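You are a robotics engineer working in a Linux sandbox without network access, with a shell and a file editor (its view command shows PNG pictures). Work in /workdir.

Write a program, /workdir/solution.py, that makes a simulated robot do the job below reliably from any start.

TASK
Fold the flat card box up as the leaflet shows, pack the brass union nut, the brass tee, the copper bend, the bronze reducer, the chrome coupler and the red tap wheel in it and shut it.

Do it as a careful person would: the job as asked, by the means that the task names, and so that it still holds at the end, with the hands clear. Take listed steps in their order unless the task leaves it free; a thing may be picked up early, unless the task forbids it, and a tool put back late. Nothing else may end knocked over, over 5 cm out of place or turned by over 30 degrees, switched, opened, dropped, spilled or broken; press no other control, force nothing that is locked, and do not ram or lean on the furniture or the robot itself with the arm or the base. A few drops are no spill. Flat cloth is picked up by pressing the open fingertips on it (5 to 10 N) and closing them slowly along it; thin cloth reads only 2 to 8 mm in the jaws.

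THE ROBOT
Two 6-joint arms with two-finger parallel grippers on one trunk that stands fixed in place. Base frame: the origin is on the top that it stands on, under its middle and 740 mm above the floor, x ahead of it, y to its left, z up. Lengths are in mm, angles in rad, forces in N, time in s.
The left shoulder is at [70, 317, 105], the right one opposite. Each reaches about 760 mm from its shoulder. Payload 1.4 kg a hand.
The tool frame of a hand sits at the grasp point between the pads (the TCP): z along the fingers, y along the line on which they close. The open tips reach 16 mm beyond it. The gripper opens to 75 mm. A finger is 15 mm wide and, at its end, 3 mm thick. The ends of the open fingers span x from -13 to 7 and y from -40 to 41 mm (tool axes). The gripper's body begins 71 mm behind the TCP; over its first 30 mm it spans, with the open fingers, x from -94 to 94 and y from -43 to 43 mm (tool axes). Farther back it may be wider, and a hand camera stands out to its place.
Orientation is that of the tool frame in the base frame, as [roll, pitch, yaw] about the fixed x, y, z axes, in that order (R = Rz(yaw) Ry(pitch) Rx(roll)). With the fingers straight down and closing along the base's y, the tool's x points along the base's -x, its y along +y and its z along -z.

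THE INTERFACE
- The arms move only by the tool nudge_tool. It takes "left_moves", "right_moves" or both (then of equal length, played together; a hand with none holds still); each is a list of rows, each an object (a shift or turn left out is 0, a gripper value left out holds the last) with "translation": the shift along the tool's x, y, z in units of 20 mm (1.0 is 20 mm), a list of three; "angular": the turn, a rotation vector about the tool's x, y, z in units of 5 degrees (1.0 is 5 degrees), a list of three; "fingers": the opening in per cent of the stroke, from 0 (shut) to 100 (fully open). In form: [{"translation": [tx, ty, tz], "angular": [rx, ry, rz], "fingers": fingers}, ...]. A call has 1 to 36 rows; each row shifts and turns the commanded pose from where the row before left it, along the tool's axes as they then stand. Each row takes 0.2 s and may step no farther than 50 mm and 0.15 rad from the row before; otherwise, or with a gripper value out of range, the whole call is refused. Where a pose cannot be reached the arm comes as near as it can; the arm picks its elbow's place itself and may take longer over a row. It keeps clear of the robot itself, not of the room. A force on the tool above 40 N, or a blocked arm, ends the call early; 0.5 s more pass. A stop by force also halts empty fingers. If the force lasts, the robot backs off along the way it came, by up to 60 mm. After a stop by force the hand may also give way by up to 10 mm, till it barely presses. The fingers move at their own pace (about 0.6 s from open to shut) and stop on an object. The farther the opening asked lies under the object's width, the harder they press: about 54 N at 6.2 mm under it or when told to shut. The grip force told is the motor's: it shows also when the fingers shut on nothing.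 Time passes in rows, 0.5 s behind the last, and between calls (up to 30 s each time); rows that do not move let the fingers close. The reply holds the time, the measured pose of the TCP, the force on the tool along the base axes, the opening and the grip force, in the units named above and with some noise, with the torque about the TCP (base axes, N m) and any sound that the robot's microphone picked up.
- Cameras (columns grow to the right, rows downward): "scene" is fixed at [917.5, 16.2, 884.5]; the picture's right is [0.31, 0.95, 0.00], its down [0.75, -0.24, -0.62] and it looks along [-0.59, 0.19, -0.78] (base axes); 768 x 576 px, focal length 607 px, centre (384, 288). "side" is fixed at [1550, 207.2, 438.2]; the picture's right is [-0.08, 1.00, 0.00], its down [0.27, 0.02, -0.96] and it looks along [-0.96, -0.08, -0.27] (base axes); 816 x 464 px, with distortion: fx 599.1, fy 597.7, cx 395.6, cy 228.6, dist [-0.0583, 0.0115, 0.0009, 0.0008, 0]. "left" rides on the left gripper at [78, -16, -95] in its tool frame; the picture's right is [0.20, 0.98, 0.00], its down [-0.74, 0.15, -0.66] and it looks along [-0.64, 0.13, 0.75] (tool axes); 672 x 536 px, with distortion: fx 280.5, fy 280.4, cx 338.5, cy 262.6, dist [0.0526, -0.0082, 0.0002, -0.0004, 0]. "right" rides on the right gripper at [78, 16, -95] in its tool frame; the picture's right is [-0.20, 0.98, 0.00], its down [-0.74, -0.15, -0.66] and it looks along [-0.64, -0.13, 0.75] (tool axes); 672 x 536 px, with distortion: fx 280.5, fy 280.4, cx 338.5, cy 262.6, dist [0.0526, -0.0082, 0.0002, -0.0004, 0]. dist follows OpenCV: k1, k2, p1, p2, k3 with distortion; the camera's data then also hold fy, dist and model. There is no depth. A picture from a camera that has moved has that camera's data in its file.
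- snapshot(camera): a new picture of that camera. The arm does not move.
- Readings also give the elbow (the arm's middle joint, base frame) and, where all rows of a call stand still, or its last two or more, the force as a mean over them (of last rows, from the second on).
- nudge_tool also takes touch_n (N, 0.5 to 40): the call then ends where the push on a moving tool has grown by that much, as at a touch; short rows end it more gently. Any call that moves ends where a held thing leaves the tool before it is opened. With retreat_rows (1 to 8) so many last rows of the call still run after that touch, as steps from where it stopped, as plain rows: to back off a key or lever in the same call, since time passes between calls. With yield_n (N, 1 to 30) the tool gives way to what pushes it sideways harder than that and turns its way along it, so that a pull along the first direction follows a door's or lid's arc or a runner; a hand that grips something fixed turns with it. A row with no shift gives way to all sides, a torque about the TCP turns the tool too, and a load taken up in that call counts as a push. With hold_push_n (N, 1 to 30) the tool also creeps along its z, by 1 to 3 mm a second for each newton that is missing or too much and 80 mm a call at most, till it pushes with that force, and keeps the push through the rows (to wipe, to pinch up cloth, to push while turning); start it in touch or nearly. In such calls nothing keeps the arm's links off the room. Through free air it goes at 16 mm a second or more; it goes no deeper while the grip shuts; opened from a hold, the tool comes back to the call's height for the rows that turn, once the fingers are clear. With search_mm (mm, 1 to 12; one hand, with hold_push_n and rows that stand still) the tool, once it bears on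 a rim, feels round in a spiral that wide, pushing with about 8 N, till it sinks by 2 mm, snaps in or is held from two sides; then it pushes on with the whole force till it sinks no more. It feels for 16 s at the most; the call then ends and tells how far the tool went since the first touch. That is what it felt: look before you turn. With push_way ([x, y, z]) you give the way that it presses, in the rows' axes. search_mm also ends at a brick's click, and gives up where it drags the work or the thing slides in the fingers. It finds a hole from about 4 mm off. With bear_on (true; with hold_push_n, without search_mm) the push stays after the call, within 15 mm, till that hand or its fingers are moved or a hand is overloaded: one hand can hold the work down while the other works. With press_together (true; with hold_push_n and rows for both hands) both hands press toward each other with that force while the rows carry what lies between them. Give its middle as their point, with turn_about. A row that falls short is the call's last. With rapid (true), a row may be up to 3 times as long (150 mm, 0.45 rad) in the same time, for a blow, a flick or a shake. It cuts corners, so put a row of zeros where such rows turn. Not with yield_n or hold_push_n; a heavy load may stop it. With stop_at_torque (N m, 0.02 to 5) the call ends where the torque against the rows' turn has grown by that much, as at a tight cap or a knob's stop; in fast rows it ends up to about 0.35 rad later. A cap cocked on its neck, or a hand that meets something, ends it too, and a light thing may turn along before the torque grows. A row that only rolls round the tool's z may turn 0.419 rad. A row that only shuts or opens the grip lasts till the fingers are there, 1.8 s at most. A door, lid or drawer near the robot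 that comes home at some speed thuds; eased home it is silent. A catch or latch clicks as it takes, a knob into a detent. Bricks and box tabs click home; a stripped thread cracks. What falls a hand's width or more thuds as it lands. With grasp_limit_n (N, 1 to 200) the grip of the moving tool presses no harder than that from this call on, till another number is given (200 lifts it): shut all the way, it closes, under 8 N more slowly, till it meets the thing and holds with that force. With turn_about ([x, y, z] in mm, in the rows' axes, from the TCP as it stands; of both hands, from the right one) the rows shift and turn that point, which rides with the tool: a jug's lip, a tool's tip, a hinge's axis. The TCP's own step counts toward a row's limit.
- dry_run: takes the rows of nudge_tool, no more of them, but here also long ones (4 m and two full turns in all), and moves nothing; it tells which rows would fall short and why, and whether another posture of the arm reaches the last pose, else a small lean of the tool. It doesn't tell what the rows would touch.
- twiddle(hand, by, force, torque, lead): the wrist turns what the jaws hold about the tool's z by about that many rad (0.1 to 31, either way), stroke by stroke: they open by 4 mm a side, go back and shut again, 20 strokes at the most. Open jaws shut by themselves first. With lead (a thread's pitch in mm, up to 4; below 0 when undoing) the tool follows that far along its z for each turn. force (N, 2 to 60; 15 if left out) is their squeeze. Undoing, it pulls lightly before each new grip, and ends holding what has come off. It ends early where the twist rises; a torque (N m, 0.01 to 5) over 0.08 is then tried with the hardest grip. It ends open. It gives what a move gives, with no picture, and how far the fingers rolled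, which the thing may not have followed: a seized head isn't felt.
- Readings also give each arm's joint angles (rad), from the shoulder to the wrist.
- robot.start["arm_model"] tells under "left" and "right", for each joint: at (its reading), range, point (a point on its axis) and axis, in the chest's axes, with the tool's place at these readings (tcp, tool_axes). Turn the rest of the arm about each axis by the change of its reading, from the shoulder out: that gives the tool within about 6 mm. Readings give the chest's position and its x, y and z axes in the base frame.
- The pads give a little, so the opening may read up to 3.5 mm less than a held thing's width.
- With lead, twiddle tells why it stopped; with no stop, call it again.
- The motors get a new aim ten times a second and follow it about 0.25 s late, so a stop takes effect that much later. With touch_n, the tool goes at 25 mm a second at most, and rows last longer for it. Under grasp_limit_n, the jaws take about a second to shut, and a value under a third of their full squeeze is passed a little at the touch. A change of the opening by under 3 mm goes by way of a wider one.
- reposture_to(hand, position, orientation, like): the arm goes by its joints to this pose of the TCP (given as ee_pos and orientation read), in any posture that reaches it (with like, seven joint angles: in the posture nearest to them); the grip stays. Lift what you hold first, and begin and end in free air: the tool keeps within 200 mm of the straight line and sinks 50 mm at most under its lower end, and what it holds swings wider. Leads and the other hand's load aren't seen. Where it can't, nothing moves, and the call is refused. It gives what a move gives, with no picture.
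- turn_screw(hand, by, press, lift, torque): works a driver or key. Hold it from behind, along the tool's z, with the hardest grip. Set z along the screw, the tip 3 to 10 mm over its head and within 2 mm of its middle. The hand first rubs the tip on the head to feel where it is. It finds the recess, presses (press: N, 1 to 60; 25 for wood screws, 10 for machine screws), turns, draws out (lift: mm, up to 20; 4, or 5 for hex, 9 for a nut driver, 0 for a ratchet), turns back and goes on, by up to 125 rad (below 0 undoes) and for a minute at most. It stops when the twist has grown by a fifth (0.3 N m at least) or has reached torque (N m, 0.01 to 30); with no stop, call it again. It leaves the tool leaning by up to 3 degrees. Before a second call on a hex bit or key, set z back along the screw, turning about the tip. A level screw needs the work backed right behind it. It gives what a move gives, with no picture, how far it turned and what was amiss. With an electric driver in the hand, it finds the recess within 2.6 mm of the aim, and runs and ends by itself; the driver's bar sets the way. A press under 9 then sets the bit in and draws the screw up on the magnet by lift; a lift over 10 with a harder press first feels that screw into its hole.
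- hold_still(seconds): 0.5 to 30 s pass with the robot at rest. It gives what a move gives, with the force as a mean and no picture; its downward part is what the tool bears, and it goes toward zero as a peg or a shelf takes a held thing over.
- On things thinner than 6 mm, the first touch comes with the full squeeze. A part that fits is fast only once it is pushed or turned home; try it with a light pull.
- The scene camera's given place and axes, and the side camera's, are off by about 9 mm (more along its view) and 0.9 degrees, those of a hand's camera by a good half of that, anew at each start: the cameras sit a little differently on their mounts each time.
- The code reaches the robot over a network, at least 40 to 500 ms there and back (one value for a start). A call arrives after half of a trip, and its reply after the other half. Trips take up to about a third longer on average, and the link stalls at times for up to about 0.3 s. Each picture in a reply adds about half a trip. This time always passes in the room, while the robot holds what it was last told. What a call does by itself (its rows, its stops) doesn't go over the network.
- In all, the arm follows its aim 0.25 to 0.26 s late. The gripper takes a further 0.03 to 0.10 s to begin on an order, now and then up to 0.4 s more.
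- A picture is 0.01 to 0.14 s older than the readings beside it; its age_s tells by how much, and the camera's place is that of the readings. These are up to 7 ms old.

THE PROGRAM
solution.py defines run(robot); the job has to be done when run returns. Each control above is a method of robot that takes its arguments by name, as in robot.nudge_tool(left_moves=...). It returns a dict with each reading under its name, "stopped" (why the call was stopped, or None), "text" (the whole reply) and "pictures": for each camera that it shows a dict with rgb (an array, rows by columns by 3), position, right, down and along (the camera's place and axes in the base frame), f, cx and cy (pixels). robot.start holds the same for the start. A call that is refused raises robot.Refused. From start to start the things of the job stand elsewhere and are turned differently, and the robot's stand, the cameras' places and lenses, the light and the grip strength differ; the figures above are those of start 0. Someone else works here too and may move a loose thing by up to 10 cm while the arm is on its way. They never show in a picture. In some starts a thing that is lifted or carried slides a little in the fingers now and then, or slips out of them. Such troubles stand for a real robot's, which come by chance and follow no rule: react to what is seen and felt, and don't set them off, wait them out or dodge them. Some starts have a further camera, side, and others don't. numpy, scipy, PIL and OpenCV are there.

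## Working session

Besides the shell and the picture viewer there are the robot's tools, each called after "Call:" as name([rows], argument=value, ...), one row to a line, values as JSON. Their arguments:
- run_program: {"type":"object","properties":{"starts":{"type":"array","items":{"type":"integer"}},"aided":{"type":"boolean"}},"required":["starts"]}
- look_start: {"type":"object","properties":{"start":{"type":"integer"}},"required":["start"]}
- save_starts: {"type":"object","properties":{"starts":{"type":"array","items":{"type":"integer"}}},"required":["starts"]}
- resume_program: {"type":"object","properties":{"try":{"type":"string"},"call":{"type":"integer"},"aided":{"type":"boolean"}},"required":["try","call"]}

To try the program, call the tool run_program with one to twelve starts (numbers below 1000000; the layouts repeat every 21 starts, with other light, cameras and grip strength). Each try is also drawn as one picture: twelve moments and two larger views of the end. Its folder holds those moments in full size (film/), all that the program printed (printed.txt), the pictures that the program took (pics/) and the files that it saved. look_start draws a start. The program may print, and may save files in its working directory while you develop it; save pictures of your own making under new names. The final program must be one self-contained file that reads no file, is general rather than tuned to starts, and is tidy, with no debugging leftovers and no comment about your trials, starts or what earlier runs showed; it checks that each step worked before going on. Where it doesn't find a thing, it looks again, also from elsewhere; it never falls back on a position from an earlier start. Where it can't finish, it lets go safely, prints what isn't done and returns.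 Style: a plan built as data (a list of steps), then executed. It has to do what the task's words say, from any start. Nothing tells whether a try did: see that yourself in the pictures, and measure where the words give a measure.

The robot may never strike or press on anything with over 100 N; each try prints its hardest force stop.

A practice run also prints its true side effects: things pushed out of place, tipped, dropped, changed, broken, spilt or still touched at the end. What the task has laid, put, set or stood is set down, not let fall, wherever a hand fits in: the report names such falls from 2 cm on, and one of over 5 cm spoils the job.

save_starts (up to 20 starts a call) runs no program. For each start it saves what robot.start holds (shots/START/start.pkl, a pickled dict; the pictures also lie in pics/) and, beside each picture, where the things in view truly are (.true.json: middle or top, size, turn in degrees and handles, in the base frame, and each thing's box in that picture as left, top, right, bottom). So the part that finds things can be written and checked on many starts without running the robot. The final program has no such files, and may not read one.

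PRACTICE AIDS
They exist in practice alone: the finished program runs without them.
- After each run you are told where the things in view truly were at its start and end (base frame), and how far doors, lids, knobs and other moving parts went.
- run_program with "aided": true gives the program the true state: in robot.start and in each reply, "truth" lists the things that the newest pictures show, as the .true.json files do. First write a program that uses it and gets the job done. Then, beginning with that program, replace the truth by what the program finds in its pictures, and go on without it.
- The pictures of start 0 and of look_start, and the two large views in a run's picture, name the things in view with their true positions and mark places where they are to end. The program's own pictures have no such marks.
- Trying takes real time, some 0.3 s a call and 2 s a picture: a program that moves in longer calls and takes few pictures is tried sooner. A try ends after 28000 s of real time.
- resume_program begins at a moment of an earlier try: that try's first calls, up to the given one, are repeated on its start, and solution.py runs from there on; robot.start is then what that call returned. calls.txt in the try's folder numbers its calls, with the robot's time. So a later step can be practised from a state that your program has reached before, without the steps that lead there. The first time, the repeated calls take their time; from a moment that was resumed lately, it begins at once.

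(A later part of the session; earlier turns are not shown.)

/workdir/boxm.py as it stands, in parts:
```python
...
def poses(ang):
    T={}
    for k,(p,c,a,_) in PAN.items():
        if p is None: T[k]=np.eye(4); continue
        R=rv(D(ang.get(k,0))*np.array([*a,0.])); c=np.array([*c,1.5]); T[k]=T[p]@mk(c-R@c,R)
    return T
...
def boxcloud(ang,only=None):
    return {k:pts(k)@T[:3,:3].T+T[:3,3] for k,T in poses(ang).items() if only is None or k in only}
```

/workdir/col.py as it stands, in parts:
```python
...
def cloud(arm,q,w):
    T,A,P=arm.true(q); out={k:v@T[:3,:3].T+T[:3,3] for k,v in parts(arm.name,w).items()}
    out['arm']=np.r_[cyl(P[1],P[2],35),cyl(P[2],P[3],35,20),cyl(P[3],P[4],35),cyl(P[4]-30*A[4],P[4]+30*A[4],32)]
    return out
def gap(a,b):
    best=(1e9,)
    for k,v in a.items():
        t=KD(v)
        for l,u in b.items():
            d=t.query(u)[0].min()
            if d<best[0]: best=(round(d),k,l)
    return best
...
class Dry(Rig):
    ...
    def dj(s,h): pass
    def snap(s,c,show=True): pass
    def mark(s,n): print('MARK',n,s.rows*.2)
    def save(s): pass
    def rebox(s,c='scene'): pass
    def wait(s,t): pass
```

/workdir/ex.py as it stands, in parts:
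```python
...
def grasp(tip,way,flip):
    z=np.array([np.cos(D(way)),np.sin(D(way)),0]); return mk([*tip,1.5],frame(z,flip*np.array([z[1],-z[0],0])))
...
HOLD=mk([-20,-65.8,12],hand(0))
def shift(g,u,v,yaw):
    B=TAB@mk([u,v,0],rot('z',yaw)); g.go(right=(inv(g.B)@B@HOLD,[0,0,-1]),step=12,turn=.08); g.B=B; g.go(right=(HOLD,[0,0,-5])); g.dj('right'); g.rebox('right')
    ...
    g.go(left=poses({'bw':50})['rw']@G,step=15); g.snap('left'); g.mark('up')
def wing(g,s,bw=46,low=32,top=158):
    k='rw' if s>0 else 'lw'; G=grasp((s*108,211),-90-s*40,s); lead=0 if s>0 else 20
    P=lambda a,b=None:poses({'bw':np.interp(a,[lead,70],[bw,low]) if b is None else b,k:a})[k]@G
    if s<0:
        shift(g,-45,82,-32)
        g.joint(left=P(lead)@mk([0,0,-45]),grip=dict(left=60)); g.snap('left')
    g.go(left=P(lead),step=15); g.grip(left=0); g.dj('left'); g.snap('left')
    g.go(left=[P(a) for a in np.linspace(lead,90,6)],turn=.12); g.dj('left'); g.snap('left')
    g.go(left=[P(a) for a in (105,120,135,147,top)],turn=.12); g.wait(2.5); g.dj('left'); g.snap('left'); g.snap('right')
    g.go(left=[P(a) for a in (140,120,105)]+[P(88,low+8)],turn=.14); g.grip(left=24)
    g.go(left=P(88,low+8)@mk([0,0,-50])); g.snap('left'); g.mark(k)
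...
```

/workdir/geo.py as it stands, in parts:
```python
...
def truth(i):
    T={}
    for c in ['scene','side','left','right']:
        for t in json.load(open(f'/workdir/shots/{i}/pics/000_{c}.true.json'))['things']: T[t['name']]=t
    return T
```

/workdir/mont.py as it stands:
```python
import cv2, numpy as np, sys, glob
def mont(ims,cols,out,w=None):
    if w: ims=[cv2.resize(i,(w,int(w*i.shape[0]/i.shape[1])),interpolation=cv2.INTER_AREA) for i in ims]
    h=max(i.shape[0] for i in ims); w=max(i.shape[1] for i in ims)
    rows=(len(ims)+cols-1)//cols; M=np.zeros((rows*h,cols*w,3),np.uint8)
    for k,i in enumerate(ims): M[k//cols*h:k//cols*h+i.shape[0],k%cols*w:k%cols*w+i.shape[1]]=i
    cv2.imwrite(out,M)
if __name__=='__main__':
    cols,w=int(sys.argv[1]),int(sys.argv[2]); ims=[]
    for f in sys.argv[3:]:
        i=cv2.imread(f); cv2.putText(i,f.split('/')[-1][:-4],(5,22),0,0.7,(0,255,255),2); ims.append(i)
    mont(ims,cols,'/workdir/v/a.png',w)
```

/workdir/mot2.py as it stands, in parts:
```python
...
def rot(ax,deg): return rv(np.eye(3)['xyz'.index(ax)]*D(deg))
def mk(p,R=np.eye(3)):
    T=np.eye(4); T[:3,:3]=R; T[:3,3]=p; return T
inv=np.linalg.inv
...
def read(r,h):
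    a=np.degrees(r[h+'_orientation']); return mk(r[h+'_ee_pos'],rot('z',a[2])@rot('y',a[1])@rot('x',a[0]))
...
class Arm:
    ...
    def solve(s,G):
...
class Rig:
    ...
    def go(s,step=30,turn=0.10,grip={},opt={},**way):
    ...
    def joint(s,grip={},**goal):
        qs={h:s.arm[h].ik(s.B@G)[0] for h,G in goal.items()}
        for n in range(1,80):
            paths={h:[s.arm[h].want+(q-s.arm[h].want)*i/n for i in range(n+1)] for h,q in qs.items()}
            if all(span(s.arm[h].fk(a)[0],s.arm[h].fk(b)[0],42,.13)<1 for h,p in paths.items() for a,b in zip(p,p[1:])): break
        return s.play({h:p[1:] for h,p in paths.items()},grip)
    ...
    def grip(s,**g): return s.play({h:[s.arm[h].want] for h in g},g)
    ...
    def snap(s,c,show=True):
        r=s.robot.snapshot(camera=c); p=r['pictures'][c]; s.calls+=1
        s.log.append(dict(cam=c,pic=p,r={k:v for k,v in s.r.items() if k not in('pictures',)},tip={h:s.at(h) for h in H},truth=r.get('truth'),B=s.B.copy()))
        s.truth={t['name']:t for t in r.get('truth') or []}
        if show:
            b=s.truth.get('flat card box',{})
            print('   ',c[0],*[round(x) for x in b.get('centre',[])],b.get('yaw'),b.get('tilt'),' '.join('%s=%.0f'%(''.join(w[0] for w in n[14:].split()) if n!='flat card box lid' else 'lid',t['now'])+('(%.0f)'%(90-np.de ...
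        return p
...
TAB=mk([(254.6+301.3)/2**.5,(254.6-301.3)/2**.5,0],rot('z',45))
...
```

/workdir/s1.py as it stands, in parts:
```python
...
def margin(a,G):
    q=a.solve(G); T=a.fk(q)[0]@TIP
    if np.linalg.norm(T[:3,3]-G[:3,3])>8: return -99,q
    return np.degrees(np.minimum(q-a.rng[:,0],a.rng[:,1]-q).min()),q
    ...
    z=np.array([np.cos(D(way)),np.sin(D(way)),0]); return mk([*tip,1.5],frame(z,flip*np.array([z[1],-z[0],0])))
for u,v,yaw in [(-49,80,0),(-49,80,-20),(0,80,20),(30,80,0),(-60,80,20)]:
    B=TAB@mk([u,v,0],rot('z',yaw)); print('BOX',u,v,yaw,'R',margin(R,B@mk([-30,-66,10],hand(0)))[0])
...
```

Call:
resume_program(try="019_start0", call=48, aided=true)

```text
start 0: the program ran to its end; ended at 377 s after 168 calls; force stops 0; side effects: carton front is still touched; carton inner is still touched; picture: runs/034_start0/film.png
truly, at the start (base frame, mm): flat card box middle [255.0, 144.0, 2.0], turned 40.0 degrees; brass union nut middle [527.0, 415.0, 12.0], turned -96.0 degrees; flat card box inside top [254.0, 145.0, 3.0], turned 40.0 degrees; brass tee middle [520.0, 353.0, 14.0], turned -96.0 degrees; copper bend middle [514.0, 283.0, 13.0], turned -96.0 degrees; bronze reducer middle [597.0, 408.0, 14.0], turned -96.0 degrees; chrome coupler middle [591.0, 346.0, 14.0], turned -96.0 degrees; red tap wheel middle [585.0, 284.0, 13.0], turned -96.0 degrees; pink t-shirt middle [361.0, 523.0, 35.0], its own corners (two of the hem, then the upper outer ends) [[415.0, 462.0, 2.0], [349.0, 503.0, 1.0], [419.0, 604.0, 1.0], [353.0, 428.0, 3.0]], the middle of its top edge [334.0, 625.0, 2.0], 17% lying open; flat card box right lid wing middle [223.0, 353.0, 2.0], turned to 0.0 degrees (shut 90.0, open 0.0); flat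 card box lid flap middle [89.0, 344.0, 2.0], turned to 0.0 degrees (shut 90.0, open 0.0); flat card box lid middle [141.0, 281.0, 2.0], turned to -0.0 degrees (shut 90.0, open 0.0); flat card box right back ear middle [289.0, 290.0, 2.0], turned to 0.0 degrees (shut 90.0, open 0.0); flat card box inner wall middle [346.0, 34.0, 2.0], turned to 0.0 degrees (shut 90.0, open 0.0); flat card box back wall middle [197.0, 214.0, 2.0], turned to -0.0 degrees (shut 90.0, open 0.0); flat card box left front ear middle [224.0, -5.0, 2.0], turned to -0.0 degrees (shut 90.0, open 0.0)
truly, at the end (base frame, mm): flat card box middle [303.0, -14.0, 2.0], turned 13.0 degrees; brass union nut middle [527.0, 415.0, 12.0], turned -96.0 degrees; flat card box inside top [303.0, -12.0, 3.0], turned 13.0 degrees; brass tee middle [520.0, 353.0, 14.0], turned -96.0 degrees; copper bend middle [514.0, 283.0, 13.0], turned -96.0 degrees; bronze reducer middle [597.0, 408.0, 14.0], turned -96.0 degrees; chrome coupler middle [591.0, 346.0, 14.0], turned -96.0 degrees; red tap wheel middle [585.0, 284.0, 13.0], turned -96.0 degrees; flat card box inner wall middle [317.0, -75.0, 25.0], turned to 98.2 degrees (shut 90.0, open 0.0); flat card box front wall middle [318.0, -82.0, 24.0], turned to 90.0 degrees (shut 90.0, open 0.0); flat card box wall top middle [317.0, -78.0, 47.0], turned to 82.4 degrees (shut 90.0, open 0.0); flat card box left front ear middle [251.0, -93.0, 25.0], turned to 89.6 degrees (shut 90.0, open 0.0); flat card box lid flap middle [251.0, 220.0, 88.0], turned to -0.0 degrees (shut 90.0, open 0.0); flat card box right front ear middle [384.0, -63.0, 25.0], turned to 89.6 degrees (shut 90.0, open 0.0); flat card box left side middle [209.0, -35.0, 24.0], turned to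 88.9 degrees (shut 90.0, open 0.0); flat card box lid middle [267.0, 149.0, 48.0], turned to 8.7 degrees (shut 90.0, open 0.0)
truly, parts that move: flat card box right lid wing turns from 90 (shut) to 0 (open) degrees: 0 at the start, -1.7 to 136.1 on the way, 78.3 at the end; flat card box lid flap turns from 90 (shut) to 0 (open) degrees: 0 at the start, 0 to 0 on the way, -0 at the end; flat card box lid turns from 90 (shut) to 0 (open) degrees: -0 at the start, -0 to 23.6 on the way, 8.7 at the end; flat card box right back ear turns from 90 (shut) to 0 (open) degrees: 0 at the start, -1.1 to 172 on the way, 98.2 at the end; flat card box inner wall turns from 90 (shut) to 0 (open) degrees: 0 at the start, 0 to 101.2 on the way, 98.2 at the end; flat card box back wall turns from 90 (shut) to 0 (open) degrees: -0 at the start, -1.9 to 0.2 on the way, -0 at the end; flat card box left front ear turns from 90 (shut) to 0 (open) degrees: -0 at the start, -9 to 142.2 on the way, 89.6 at the end; flat card box right side turns from 90 (shut) to 0 (open) degrees: 0 at the start, 0 to 137.4 on the way, 88.8 at the end
8) rfe=90(88) ls=89 lid=12
   l Fj [-0.7 -3.1 -2.2] told [ 1.6 -2.3  0.7] at [113.   28.6 155.4]
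   r Fj [ 0.2  0.2 -4.1] told [-2.8  2.1 -5.9] at [-20.4 -69.1   9.8]
    l 315 -11 2 43.0 1 iw=98 fw=90 wt=82 lfe=90(89) rlw=1 rfe=90(89) ls=89
    s 315 -11 2 43.0 1 iw=98 fw=90 wt=82 lfe=90(89) rlw=1 rfe=90(89) ls=89
    l 315 -11 2 43.0 0 iw=98 fw=90 wt=82 lfe=90(89) rlw=1 rfe=90(89) ls=89
MARK up call 171 t 307.3
   l Fj [1.1 1.3 1.1] told [4.2 0.4 1. ] at [109.1 166.3 105. ]
    l 314 -11 2 43.0 0 iw=98 fw=90 wt=82 lfe=90(89) rlw=-2 rfe=90(89) ls=89
   l Fj [-0.1 -0.9 -0.2] told [-2.   1.1 -1.9] at [ 94.1 185.1  88.7]
    l 312 -10 2 45.0 0 iw=98 fw=90 wt=82 lfe=90(89) rlw=90 rfe=90(89) ls=89
   l Fj [-6.   0.9  6.4] told [-6.4 -4.8 -7.7] at [ 80.9 190.4  82.7]
    l 311 -18 13 43.0 7 iw=98 fw=90 wt=82 lfe=90(82) rlw=136 rfe=90(84) lid=24
    r 311 -18 13 43.0 7 iw=98 fw=90 wt=82 lfe=90(82) rlw=136 rfe=90(84) lid=24
    l 310 -17 6 43.0 3 iw=98 fw=90 wt=82 lfe=90(86) rfe=90(88) ls=89 rlw=78
MARK rw call 184 t 327.7
   r Fj [ 0.7  0.3 -3.6] told [-1.9 -0.9 -3.8] at [-24.9 -71.5  10. ]
    r 303 -14 3 13.0 1 iw=98 fw=90 wt=82 lfe=90(88) rfe=90(89) ls=89 lid=9
   table frame [-50.2  77.1] -32.0
    l 303 -14 3 13.0 1 iw=98 fw=90 wt=82 lfe=90(88) rfe=90(89) ls=89 lbe=98
   l Fj [ 1.  -0.6 -1.1] told [ 1.4  1.4 -0.6] at [-106.3  163.8  107.1]
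    l 303 -14 3 13.0 1 iw=98 fw=90 wt=82 lfe=90(88) rfe=90(89) ls=89 lid=9
   l Fj [-0.5  0.1  1.3] told [ 0.6 -2.2  2.4] at [-91.6 180.1  90.4]
    l 303 -14 2 13.0 1 iw=98 fw=90 wt=82 lfe=90(88) rfe=90(89) ls=89
   l Fj [0.7 0.1 1.2] told [ 0.2  0.8 -0.7] at [-74.9 185.8  82.5]
    l 303 -14 2 13.0 0 iw=98 fw=90 wt=82 lfe=90(88) lid=9 rfe=90(89)
    r 303 -14 2 13.0 0 iw=98 fw=90 wt=82 lfe=90(88) lid=9 rfe=90(89)
    l 303 -14 2 13.0 0 iw=98 fw=90 wt=82 lfe=90(89) rfe=90(89) ls=89 lbe=98
MARK lw call 202 t 355.8
    l 303 -14 2 13.0 0 iw=98 fw=90 wt=82 lfe=90(89) rfe=90(89) ls=89 lbe=98
   l Fj [-1.1  1.4  1.4] told [-0.2  0.  -0.5] at [ 45.  202.2 127.2]
    l 303 -14 2 13.0 0 iw=98 fw=90 wt=82 lfe=90(89) rfe=90(89) ls=89 rlw=78
   l Fj [-0.4 -0.5  1.2] told [ 0.8 -2.  -0.5] at [ 45.4 214.4  82.3]
    l 303 -14 2 13.0 0 iw=98 fw=90 wt=82 lfe=90(89) lid=9 rlw=78 rfe=90(89)
    r 303 -14 2 13.0 0 iw=98 fw=90 wt=82 lfe=90(89) lid=9 rlw=78 rfe=90(89)
    l 303 -14 2 13.0 0 iw=98 fw=90 wt=82 lfe=90(89) rfe=90(89) ls=89 lid=9
MARK lf call 215 t 376.8
    s 303 -14 2 13.0 0 iw=98 fw=90 wt=82 lfe=90(89) rfe=90(89) ls=89 lid=9
```

```bash
cd /workdir && grep -n "" runs/034_start0/printed.txt | sed -n '1,200p' | grep -v "Fj" | cut -c1-170 | sed -n '1,75p'; ls runs/034_start0/pics/*.png | xargs -n1 basename | tr '\n' ' '
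```

```text
1:    l 332 -43 1 50.0 0 ls=80 rs=79 rfe=-1(79) lfe=-1(79) lbe=-1
2:   table frame [-50.2  36.1] 5.0
4:    l 332 -42 1 50.0 0 rbe=75 ls=80 rs=89 lfe=-1(79) lbe=-1
6:    l 332 -42 1 50.0 0 rbe=172 rs=65 ls=80 lfe=-1(79) lbe=-1
7:    l 332 -42 1 50.0 0 ls=80 rbe=98 lfe=-1(79) lbe=-1 rs=65
8:ik short by 0.1, tilt 0
9:ik short by 0.1, tilt 2
11:    l 332 -42 1 50.0 0 rfe=83(89) ls=80 rs=91 lfe=-1(79) lbe=-1
13:    l 332 -41 1 50.0 0 rfe=142(81) ls=80 rs=81 lfe=-1(79) rbe=98 lbe=-1
14:    l 332 -41 1 50.0 0 ls=80 rfe=80(74) lfe=-1(79) lbe=-1 rs=74
15:    l 332 -41 1 50.0 0 ls=80 rs=79 rbe=98 lfe=-1(79) lbe=-1 rfe=80(79)
16:MARK re call 70 t 132.5
17:    s 332 -41 2 50.0 0 rbe=98 ls=80 rs=79 lbe=-1 rfe=80(79) lfe=-1(79)
18:   table frame [-48.8  37.5] 5.0
20:    r 332 -41 1 50.0 0 lbe=72 rbe=98 rs=79 ls=85 rfe=80(79)
22:    r 332 -41 1 50.0 0 lbe=172 ls=62 rbe=98 rs=79 rfe=80(79) lfe=-1(63)
23:    r 332 -41 1 50.0 0 lbe=99 rbe=98 rs=79 ls=65 rfe=80(79)
25:    r 332 -41 1 50.0 0 lfe=67(86) rbe=98 rs=79 ls=86
27:    r 332 -41 1 50.0 0 lfe=142(74) ls=74 rbe=98 rs=79 lbe=99 rfe=80(79)
28:    r 332 -41 1 50.0 0 lfe=80(73) rbe=98 rs=79 ls=73 lbe=99 rfe=80(79)
29:    r 332 -41 1 50.0 0 ls=79 rbe=98 rs=79 lbe=99 rfe=80(79) lfe=80(79)
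30:MARK le call 95 t 182.7
33:    r 332 -42 1 50.0 0 rbe=98 lbe=98 rs=79 ls=79
35:    r 332 -42 1 50.0 0 iw=6 wt=8 fw=35 rbe=98 lbe=98 lfe=80(79) rs=79
37:    r 332 -42 1 50.0 0 iw=5 wt=7 fw=91 rbe=98 lfe=93(77) lbe=98 rfe=93(77)
38:    r 332 -42 1 50.0 0 iw=1 rbe=98 lbe=98 wt=1 rs=77 fw=48 ls=77
39:MARK fu call 107 t 208.0
40:ik short by 0.2, tilt 4
41:ik short by 0.1, tilt 2
42:aim [ -30.  -144.8   85.5]
44:    r 332 -42 2 50.0 0 iw=1 wt=1 rbe=98 lbe=98 fw=48 lfe=80(77)
45:aim [-30.  -98.   33.5]
47:    r 332 -42 2 50.0 0 wt=1 iw=1 fw=47 lfe=80(77) rbe=98 lbe=98
48:aim [ -30.  -106.6   27.1]
50:    r 333 -42 1 50.0 0 wt=28 iw=11 fw=41 lfe=80(77) rbe=98 lbe=98
51:!! ['stopped in row 5 (right hand): the held thing left the tool; the commanded pose is now the measured one']
52:!! ['stopped in row 2 (right hand): the held thing left the tool; the commanded pose is now the measured one']
53:aim [ -30.  -109.5   23.6]
55:    r 333 -42 1 50.0 0 iw=10 wt=95 fw=20 lfe=80(77) rbe=98 lbe=98
56:aim [ -30.  -101.4   33.7]
58:    r 333 -42 2 50.0 0 iw=2 wt=57 fw=42 lfe=80(77) rbe=98 lbe=98
59:    r 333 -42 2 50.0 0 iw=1 wt=52 lfe=80(77) rbe=98 lbe=98 fw=42
60:MARK fk call 126 t 241.6
61:ik short by 0.1, tilt 12
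62:ik short by 0.1, tilt 4
63:aim [-10.  -59.5  41.1]
65:    r 333 -42 2 50.0 0 wt=94 iw=8 fw=82 lfe=102(90) rbe=98 lbe=98
66:aim [-10.  -55.9  30.1]
68:    r 333 -42 1 50.0 0 wt=94 iw=13 fw=83 lfe=102(88) rbe=98 lbe=98
69:MARK ov call 132 t 254.2
70: | l at [  4.6 110.4  -3.5] aim [-0.1 95.   3. ] F [-1.3, 2.1, 24.8] w 0.0 | r at [-13.3 -65.8  34.2] aim [-10.1 -64.   12. ] F [-2.1, -1.7, 11.7] w 9.1
71:    r 333 -42 2 50.0 0 wt=80 iw=101 fw=90 lfe=90(89) lid=2 rbe=98 rfe=90(89)
72: | l at [  4.6 110.4  -3.5] aim [-0.1 95.   3. ] F [-1.7, 2.1, 24.5] w 0.0 | r at [-14.3 -62.4   2.1] aim [-10.1 -59.    6. ] F [3.5, 0.1, 11.7] w 23.9
73:    r 333 -42 1 50.0 0 fw=89 iw=99 wt=80 lfe=90(89) lid=1 rfe=90(88) rbe=98
74:!! ['heard: click, click']
75: | l at [  4.6 110.4  -3.5] aim [-0.1 95.   3. ] F [-0.5, 2.2, 25.3] w 0.0 | r at [-15.5 -65.9   3. ] aim [-10.1 -65.    6. ] F [-4.2, -2.6, 1.0] w 8.7
76:    r 333 -42 2 50.0 0 fw=90 iw=100 wt=80 lfe=90(89) lid=1 rfe=90(89) rbe=98
77:    r 333 -42 2 50.0 0 wt=80 iw=99 fw=89 lid=1 lfe=90(89) rbe=98 lbe=98
79:    r 333 -42 2 50.0 0 wt=82 iw=97 fw=89 lid=2 lfe=90(89) rbe=98 lbe=98
80:MARK pr call 149 t 275.1
83:    r 307 -8 2 45.0 0 iw=98 fw=90 wt=82 lfe=90(88) rfe=90(89) ls=89 lbe=98 rs=89
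84:   table frame [-43.2  78.6] 0.0
85:MARK tk call 157 t 286.9
87:    l 314 -11 19 45.0 14 iw=98 fw=90 wt=82 lfe=90(76) rfe=90(76) ls=89
88:    l 314 -11 19 45.0 14 iw=98 fw=90 wt=82 lfe=90(76) rfe=90(76) ls=89
90:    l 314 -11 3 44.0 1 iw=98 fw=90 wt=82 lfe=90(88) rfe=90(88) ls=89 lid=12
93:    l 315 -11 2 43.0 1 iw=98 fw=90 wt=82 lfe=90(89) rlw=1 rfe=90(89) ls=89
94:    s 315 -11 2 43.0 1 iw=98 fw=90 wt=82 lfe=90(89) rlw=1 rfe=90(89) ls=89
95:    l 315 -11 2 43.0 0 iw=98 fw=90 wt=82 lfe=90(89) rlw=1 rfe=90(89) ls=89
96:MARK up call 171 t 307.3
98:    l 314 -11 2 43.0 0 iw=98 fw=90 wt=82 lfe=90(89) rlw=-2 rfe=90(89) ls=89
100:    l 312 -10 2 45.0 0 iw=98 fw=90 wt=82 lfe=90(89) rlw=90 rfe=90(89) ls=89
102:    l 311 -18 13 43.0 7 iw=98 fw=90 wt=82 lfe=90(82) rlw=136 rfe=90(84) lid=24
103:    r 311 -18 13 43.0 7 iw=98 fw=90 wt=82 lfe=90(82) rlw=136 rfe=90(84) lid=24
104:    l 310 -17 6 43.0 3 iw=98 fw=90 wt=82 lfe=90(86) rfe=90(88) ls=89 rlw=78
063_left.png 065_left.png 071_left.png 075_left.png 077_left.png 082_left.png 086_left.png 089_left.png 091_left.png 096_scene.png 102_right.png 106_right.png 108_right.png 113_right.png 117_right.png 119_right.png 121_right.png 127_right.png 130_right.png 133_right.png 135_right.png 140_right.png 143_right.png 147_right.png 152_right.png 155_right.png 157_right.png 160_right.png 162_right.png 167_right.png 170_right.png 173_right.png 178_right.png 182_right.png 191_right.png 194_left.png 196_left.png 198_left.png 202_left.png 203_scene.png 206_left.png 209_left.png 211_left.png 215_left.png 216_right.png 220_left.png 223_right.png 225_left.png 229_left.png 231_left.png 234_left.png 235_right.png 239_left.png 242_left.png 245_left.png 248_left.png 249_right.png 253_left.png 254_scene.png 
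```

```bash
cd /workdir && python3 mont.py 3 640 runs/034_start0/pics/{191_right,196_left,198_left,202_left,215_left,216_right}.png; python3 - <<'E'
import pickle
L=pickle.load(open('/workdir/runs/034_start0/log.pkl','rb'))
for e in L[34:47]:
    print(e['cam'],[(t['name'][14:],t.get('now')) for t in e['truth'] if 'back wall' in t['name'] or t['name'].endswith('lid')])
for e in L:
    for t in e['truth']:
        if 'back wall' in t['name']: x=t
print(x)
E
```

```text
left []
left [('lid', 0.0)]
left [('lid', 11.9)]
left []
scene []
left []
left []
left []
left [('lid', 23.5)]
right [('lid', 23.6)]
left []
right [('lid', 8.8)]
left []
{'name': 'flat card box back wall', 'centre': [263.0, 17.0, 1.0], 'moves': 'turns', 'axis': [0.64, 0.77, 0.0], 'pivot': [280.0, 2.0, 2.0], 'now': -0.2, 'shut_open': [90.0, 0.0]}
```

View /workdir/v/a.png

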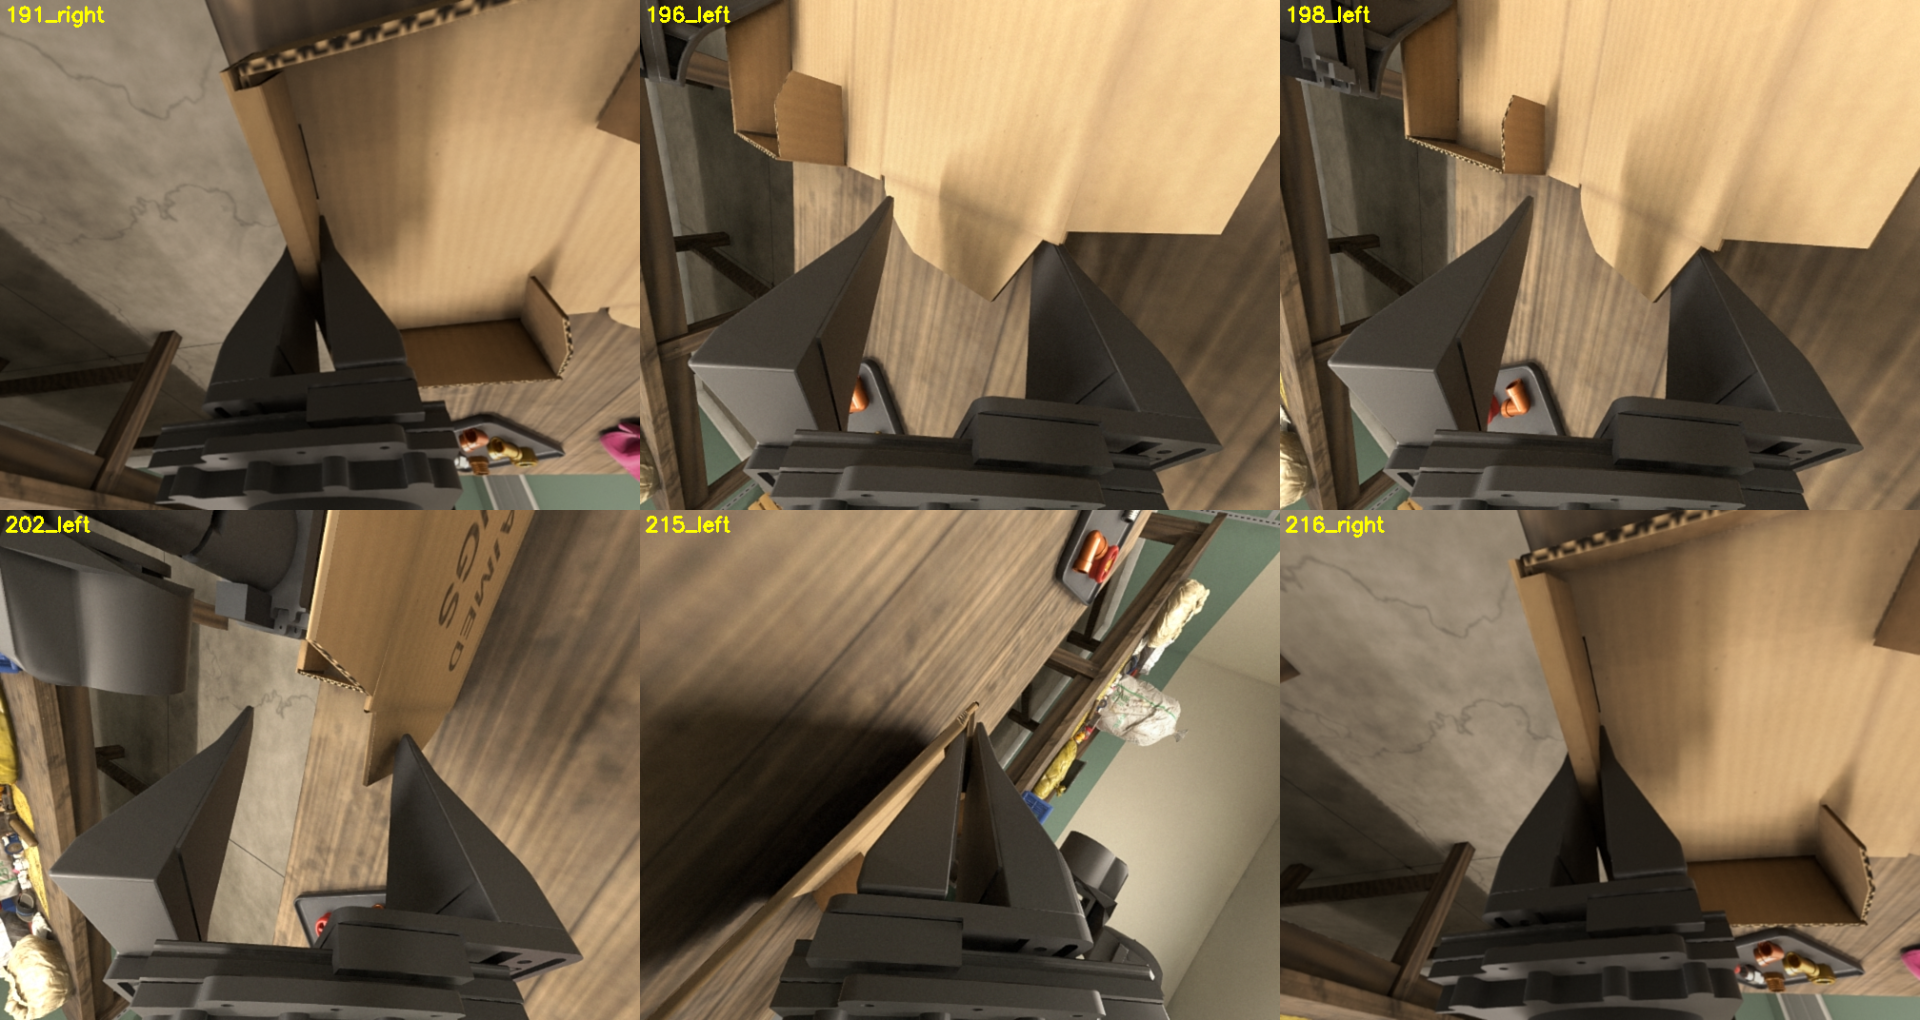

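```bash
cd /workdir && python3 - <<'E'
import pickle
from mot2 import *
L=pickle.load(open('/workdir/runs/034_start0/log.pkl','rb'))
for e in L[37:47]:
    T={t['name'][14:]:t for t in e['truth']}; B=inv(e['B'])
    print(e['cam'],'tip',(B@e['tip']['left'])[:3,3],'z',(B@e['tip']['left'])[:3,2].round(2).tolist(),'y',(B@e['tip']['left'])[:3,1].round(2).tolist())
    for k in ('','lid','right lid wing','back wall','lid flap'):
        if k in T: t=T[k]; print('    ',k,(B@[*t['centre'],1])[:3],t.get('now'),'pivot',(B@[*t['pivot'],1])[:3] if 'pivot' in t else t.get('tilt'),(B[:3,:3]@t['axis']).round(2).tolist() if 'axis' in t else '')
E
python3 mont.py 3 640 runs/034_start0/pics/{206_left,209_left,211_left,220_left}.png runs/034_start0/film/0[89]*.png
```

```text
left tip [113.   28.6 155.4] z [-0.34, -0.55, -0.76] y [-0.0, 0.81, -0.58]
      [403.1   9.9  13. ] None pivot 0 
     right lid wing [114.6  55.2 115. ] 1.4 pivot [ 97.6  56.6 112. ] [-0.0, 0.08, -1.0]
     lid flap [  4.9  53.  194. ] -0.0 pivot [  4.9  54.4 175. ] [1.0, -0.04, 0.0]
scene tip [113.   28.6 155.4] z [-0.34, -0.55, -0.76] y [-0.0, 0.81, -0.58]
      [403.1   9.9  13. ] None pivot 0 
     right lid wing [114.6  55.2 115. ] 1.4 pivot [ 97.6  56.6 112. ] [-0.0, 0.08, -1.0]
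     lid flap [  4.9  53.  194. ] -0.0 pivot [  4.9  54.4 175. ] [1.0, -0.04, 0.0]
left tip [109.8 155.3 102.8] z [-0.34, -0.6, -0.72] y [0.0, 0.77, -0.64]
      [403.1   9.9  13. ] None pivot 0 
     right lid wing [117.4 144.2  73. ] 1.4 pivot [100.4 142.8  71. ] [-0.02, -0.77, -0.64]
     lid flap [  9.9 209.3 123. ] -0.0 pivot [  9.9 195.2 111. ] [1.0, -0.04, 0.0]
left tip [109.1 166.3 105. ] z [-0.64, -0.54, -0.55] y [-0.01, 0.72, -0.7]
      [403.1   9.9  13. ] None pivot 0 
     right lid wing [117.4 140.   78. ] -1.7 pivot [100.4 138.6  76. ] [-0.02, -0.71, -0.71]
     lid flap [  9.9 199.4 134. ] -0.0 pivot [  9.9 186.7 121. ] [1.0, -0.04, 0.0]
left tip [ 94.1 185.1  88.7] z [0.01, -0.29, -0.96] y [1.0, -0.0, 0.01]
      [403.1   9.9  13. ] None pivot 0 
     right lid wing [ 94.8 147.1  78. ] 90.0 pivot [ 94.8 154.1  63. ] [-0.01, -0.84, -0.55]
     lid flap [  3.5 222.7 108. ] -0.0 pivot [  2.8 207.9  98. ] [1.0, -0.01, 0.0]
left tip [ 80.9 190.4  82.7] z [0.61, -0.51, -0.61] y [0.48, -0.38, 0.79]
      [403.1   9.9  13. ] None pivot 0 
     lid [ -2.8 159.8  48. ] 23.5 pivot [ -0.7 103.9  17. ] [0.99, -0.03, 0.12]
     right lid wing [ 74.2 154.9  69. ] 135.9 pivot [ 88.4 157.7  59. ] [0.03, -0.88, -0.48]
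     lid flap [ -5.7 231.9  87. ] -0.0 pivot [ -5.7 216.4  78. ] [0.99, -0.03, 0.12]
right tip [ 80.9 190.4  82.7] z [0.61, -0.51, -0.61] y [0.48, -0.38, 0.79]
      [403.1   9.9  13. ] None pivot 0 
     lid [ -2.8 159.8  48. ] 23.6 pivot [ -0.7 103.9  17. ] [0.99, -0.03, 0.12]
     right lid wing [ 75.  154.1  69. ] 135.9 pivot [ 88.4 157.7  59. ] [0.03, -0.88, -0.47]
     lid flap [ -5.7 231.9  87. ] -0.0 pivot [ -4.9 215.7  78. ] [0.99, -0.03, 0.12]
left tip [ 93.6 176.9 155.3] z [-0.02, -0.18, -0.98] y [1.0, 0.02, -0.03]
      [403.1   9.9  13. ] None pivot 0 
     right lid wing [ 92.6 150.6  74. ] 78.4 pivot [ 91.2 156.3  58. ] [-0.01, -0.87, -0.49]
     lid flap [ -1.4 230.5  94. ] -0.0 pivot [ -1.4 215.   85. ] [1.0, -0.04, 0.05]
right tip [-10.7 197.4 156.9] z [0.08, -0.16, -0.98] y [0.84, 0.55, -0.03]
      [339.9 220.   13. ] None pivot 0 
     lid [ -3.2 160.7  50. ] 8.8 pivot [ -1.9 104.   18. ] [1.0, 0.01, 0.01]
     lid flap [ -4.3 231.8  90. ] -0.0 pivot [ -3.7 216.2  81. ] [1.0, 0.01, 0.01]
left tip [-133.6  180.6  137.4] z [0.6, -0.37, -0.71] y [0.35, -0.68, 0.65]
      [341.8 226.9  13. ] None pivot 0 
```

View /workdir/v/a.png

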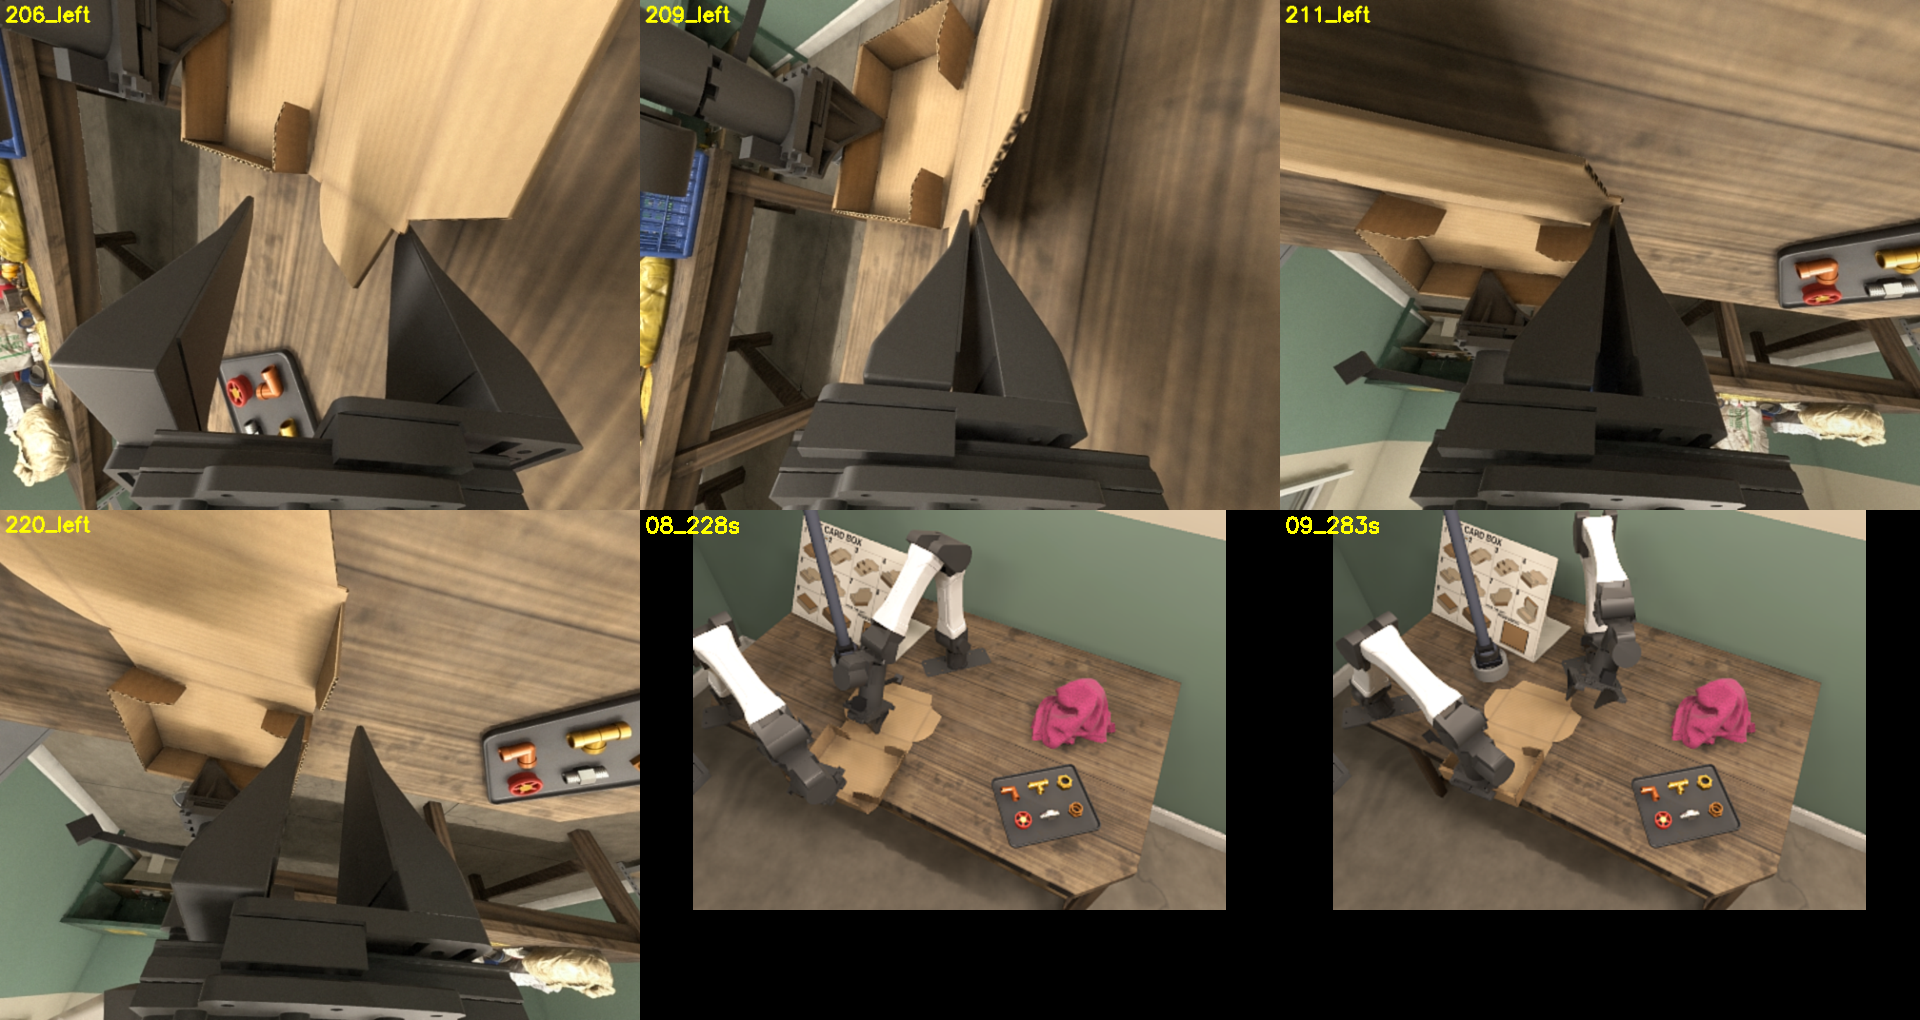

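```bash
cd /workdir && python3 - <<'E'
s=open('ex.py').read(); s=s[:s.index('def wing(g')]
s+='''def wing(g,s,bw=40,low=18,top=153):
    k='rw' if s>0 else 'lw'; G=grasp((s*113,206),-90-s*52,s); lead=15 if s>0 else 25
    P=lambda a,b=None:poses({'bw':np.interp(a,[lead,90],[bw,low]) if b is None else b,k:a})[k]@G
    if s<0:
        shift(g,-45,82,-32)
        g.joint(left=P(lead)@mk([0,0,-45]),grip=dict(left=66)); g.snap('left')
    g.go(left=P(lead),step=15); g.grip(left=0); g.dj('left'); g.snap('left')
    g.go(left=[P(a) for a in np.linspace(lead,90,6)],turn=.12)
    g.go(left=[P(a) for a in (105,120,135,145,top)],turn=.12); g.wait(2.5); g.dj('left'); g.snap('left')
    g.go(left=[P(a) for a in (140,120,105)]+[P(86,low+8)],turn=.14); g.grip(left=24)
    g.go(left=P(86,low+8)@mk([0,0,-50])); g.snap('left'); g.mark(k)
def flap(g,bw=28,low=14,top=110):
    G=grasp((45,257),-90+38,1); P=lambda a,b=None:poses({'bw':np.interp(a,[15,110],[bw,low]) if b is None else b,'lf':a})['lf']@G
    g.joint(left=P(15)@mk([0,0,-55]),grip=dict(left=60)); g.snap('left')
    g.go(left=P(15),step=15); g.grip(left=0); g.dj('left'); g.snap('left')
    g.go(left=[P(a) for a in np.linspace(15,top,8)[1:]],turn=.1); g.wait(2); g.dj('left'); g.snap('left')
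    g.go(left=[P(a) for a in (90,75,60)],turn=.14); g.grip(left=30)
    g.go(left=P(60)@mk([0,0,-55])); g.snap('left'); g.mark('lf')
'''
open('ex.py','w').write(s)
s=open('mot2.py').read()
s=s.replace("""            b=s.truth.get('flat card box',{})
""","""            b=s.truth.get('flat card box',{}); T={k[14:]:t for k,t in s.truth.items()}
            for k in ('right lid wing','left lid wing'):
                if k in T: print('    lidabs %.0f'%np.degrees(np.arctan2(abs(T[k]['axis'][2]),(np.array(T[k]['axis'])@s.B[:3,1])*np.sign(T[k]['axis'][2] or 1))),end=''); break
            if 'lid' in T: print('    bw %.0f'%np.degrees(np.arctan2(T['lid']['pivot'][2]-1.5,(np.array(T['lid']['pivot'])-b['centre'])@s.B[:3,1]-68.9)),end='')
""").replace("if abs(t.get('now',0))>1))","if abs(t.get('now',0))>1 and not(s.calls>150 and any(w in n for w in ('front','side','ear')))))")
open('mot2.py','w').write(s)
E
cat > t.py <<'E'
from col import *; from ex import *
g=Dry(TAB@mk([-45,82,0],rot('z',0))); g.tell=lambda:0
g.joint(left=poses({'bw':50})['rw']@grasp((110,202),-110,1),right=HOLD,grip=dict(left=70))
A=dict(ls=89,rs=89,lfe=90,rfe=90,lbe=98,rbe=98,fw=90,wt=90,iw=90)
g.avoid=boxcloud({**A,'bw':18},['lid','lf','rs','ls','rbe','lbe']); wing(g,1)
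g.avoid=boxcloud({**A,'bw':18,'rw':85},['lid','lf','rs','ls','rbe','lbe','rw']); wing(g,-1,27)
g.avoid=boxcloud({**A,'bw':14,'rw':88,'lw':88},['lid','rw','lw','rs','ls','rbe','lbe']); flap(g)
E
python3 t.py | cut -c1-150
```

```text
   rows 11 hands (151, 'f2', 'body', 10) table {'left': (65, 'f1', 6), 'right': (12, 'f1', 10)} pole 233 box (1000000000.0,)
ik short by 0.1, tilt 12
   rows 7 hands (153, 'f2', 'body', 0) table {'left': (61, 'f1', 6)} pole 263 box (36, 'lid', 'f1', 'l', 6)
   rows 1 hands (187, 'f2', 'f1', 0) table {'left': (83, 'body', 0)} pole 271 box (56, 'lid', 'f1', 'l', 0)
ik short by 0.1, tilt 12
   rows 17 hands (147, 'body', 'arm', 9) table {'left': (63, 'f2', 16)} pole 251 box (19, 'lid', 'f2', 'l', 16)
   rows 13 hands (152, 'f1', 'f1', 9) table {'left': (50, 'f2', 12)} pole 64 box (1, 'lf', 'body', 'l', 12)
   rows 10 hands (135, 'f2', 'body', 9) table {'left': (52, 'f2', 0)} pole 79 box (7, 'lid', 'f2', 'l', 0)
   rows 1 hands (134, 'f2', 'body', 0) table {'left': (79, 'f1', 0)} pole 251 box (39, 'lid', 'f2', 'l', 0)
   rows 2 hands (145, 'body', 'arm', 0) table {'left': (97, 'arm', 1)} pole 253 box (60, 'lid', 'f1', 'l', 0)
MARK rw 12.4
   rows 8 hands (152, 'body', 'arm', 0) table {'right': (12, 'f1', 0)} pole 210 box (23, 'ls', 'f2', 'r', 7)
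   rows 2 hands (160, 'body', 'arm', 0) table {'right': (12, 'f2', 0)} pole 210 box (44, 'rs', 'f1', 'r', 0)
   rows 17 hands (146, 'f2', 'cam', 3) table {'left': (65, 'f2', 12)} pole 44 box (46, 'lf', 'f1', 'l', 6)
   rows 3 hands (177, 'f1', 'cam', 2) table {'left': (42, 'f2', 2)} pole 76 box (31, 'lid', 'f2', 'l', 2)
   rows 1 hands (186, 'body', 'cam', 0) table {'left': (68, 'f2', 0)} pole 76 box (32, 'lid', 'f2', 'l', 0)
   rows 11 hands (161, 'f1', 'cam', 6) table {'left': (63, 'f2', 10)} pole 76 box (19, 'lid', 'f2', 'l', 10)
ik short by 0.1, tilt 6
   rows 13 hands (152, 'f2', 'f1', 6) table {'left': (50, 'f1', 12)} pole 180 box (1, 'lf', 'body', 'l', 12)
   rows 10 hands (144, 'f2', 'cam', 9) table {'left': (52, 'f1', 0)} pole 152 box (7, 'lid', 'f1', 'l', 0)
   rows 1 hands (144, 'f1', 'cam', 0) table {'left': (79, 'f2', 0)} pole 152 box (39, 'lid', 'f1', 'l', 0)
   rows 2 hands (155, 'f1', 'cam', 0) table {'left': (92, 'arm', 1)} pole 152 box (60, 'lid', 'f1', 'l', 0)
MARK lw 26.0
   rows 18 hands (169, 'f1', 'arm', 0) table {'left': (81, 'arm', 17)} pole 168 box (45, 'lw', 'f2', 'l', 6)
   rows 4 hands (219, 'f2', 'f1', 3) table {'left': (67, 'f1', 3)} pole 202 box (29, 'lid', 'f1', 'l', 3)
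   rows 1 hands (238, 'f2', 'f1', 0) table {'left': (83, 'arm', 0)} pole 233 box (46, 'lid', 'f1', 'l', 0)
   rows 21 hands (97, 'arm', 'arm', 20) table {'left': (52, 'f2', 20)} pole 208 box (2, 'lw', 'cam', 'l', 18)
   rows 7 hands (108, 'arm', 'arm', 0) table {'left': (55, 'f2', 0)} pole 210 box (2, 'lw', 'cam', 'l', 0)
   rows 1 hands (212, 'body', 'arm', 0) table {'left': (74, 'f1', 0)} pole 226 box (31, 'lw', 'cam', 'l', 0)
   rows 2 hands (219, 'body', 'arm', 0) table {'left': (84, 'arm', 1)} pole 204 box (54, 'lid', 'f1', 'l', 0)
MARK lf 36.800000000000004
```

```bash
cd /workdir && cat > s3.py <<'E'
exec(open('s1.py').read().split('for u,v,yaw')[0].replace('print(','('))
A=dict(ls=89,rs=89,lfe=90,rfe=90,lbe=98,rbe=98,fw=90,wt=90,iw=90,rw=84,lw=84)
res=[]
for yaw,x,tau,flip,low in itertools.product((-32,-40),(-20,20,60),(0,12,25,38),(1,-1),(8,18)):
    B=TAB@mk([-45,82,0],rot('z',yaw)); G=grasp((x,257),-90+tau,flip)
    W=[B@poses({'bw':np.interp(a,[15,110],[28,low]),'lf':a})['lf']@G for a in np.linspace(15,108,4)]; W.append(W[0]@mk([0,0,-45]))
    m=[round(margin(L,w)[0]) for w in W]
    if min(m)<3: continue
    c=cloud(L,L.solve(W[3]),3); c.pop('f1'); c.pop('f2')
    gp=gap({k:v@B[:3,:3].T+B[:3,3] for k,v in boxcloud({**A,'bw':low},['rw','lw','lid','ls','rs']).items()},c)
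    res.append((min(min(m),gp[0]),m,gp,yaw,x,tau,flip,low))
for r in sorted(res)[::-1][:12]: print(r)
E
python3 s3.py
```

```text
(28, [42, 46, 47, 40, 39], (28, 'lw', 'cam'), -40, 60, 25, 1, 8)
(28, [32, 39, 43, 32, 38], (28, 'lw', 'cam'), -32, 60, 25, 1, 8)
(27, [36, 40, 44, 36, 33], (27, 'lw', 'cam'), -40, 20, 25, 1, 8)
(27, [27, 34, 39, 28, 30], (27, 'lw', 'cam'), -32, 20, 25, 1, 8)
(25, [42, 48, 39, 25, 39], (29, 'lw', 'cam'), -40, 60, 25, 1, 18)
(23, [37, 37, 33, 26, 23], (57, 'lw', 'cam'), -40, 60, 12, 1, 8)
(23, [31, 35, 39, 31, 23], (46, 'lw', 'cam'), -40, -20, 25, 1, 8)
(22, [41, 38, 32, 22, 26], (57, 'lw', 'cam'), -32, 60, 12, 1, 8)
(22, [36, 43, 36, 22, 33], (27, 'lw', 'cam'), -40, 20, 25, 1, 18)
(20, [38, 36, 31, 20, 21], (45, 'lw', 'cam'), -32, 20, 12, 1, 8)
(20, [36, 36, 33, 25, 20], (46, 'lw', 'cam'), -40, 20, 12, 1, 8)
(20, [20, 28, 38, 24, 28], (31, 'lw', 'body'), -40, -20, 38, 1, 18)
```

```bash
cd /workdir && python3 - <<'E'
s=open('ex.py').read()
s=s.replace("G=grasp((45,257),-90+38,1)","G=grasp((45,257),-90+22,1)").replace("def flap(g,bw=28,low=14,top=110)","def flap(g,bw=26,low=10,top=110)")
s=s.replace("def wing(g,s,bw=40,low=18,top=153):","def wing(g,s,bw=26,low=18,top=153):")
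s=s.replace("    g.go(left=P(lead),step=15); g.grip(left=0); g.dj('left'); g.snap('left')\n    g.go(left=[P(a) for a in np.linspace(lead,90,6)]","    g.go(left=P(lead),step=15,grip=dict(left=30) if s>0 else {}); g.snap('left'); g.grip(left=0); g.dj('left'); g.snap('left')\n    g.go(left=[P(a) for a in np.linspace(lead,90,6)]")
open('ex.py','w').write(s)
E
cat > solution.py <<'E'
import sys; sys.path.insert(0,'/workdir')
from ex import *
def run(robot):
    g=Rig(robot,('034_start0','up')); g.rebox('right')
    wing(g,1); wing(g,-1); flap(g)
    g.snap('scene'); g.save()
E
```

```text
(no output)
```

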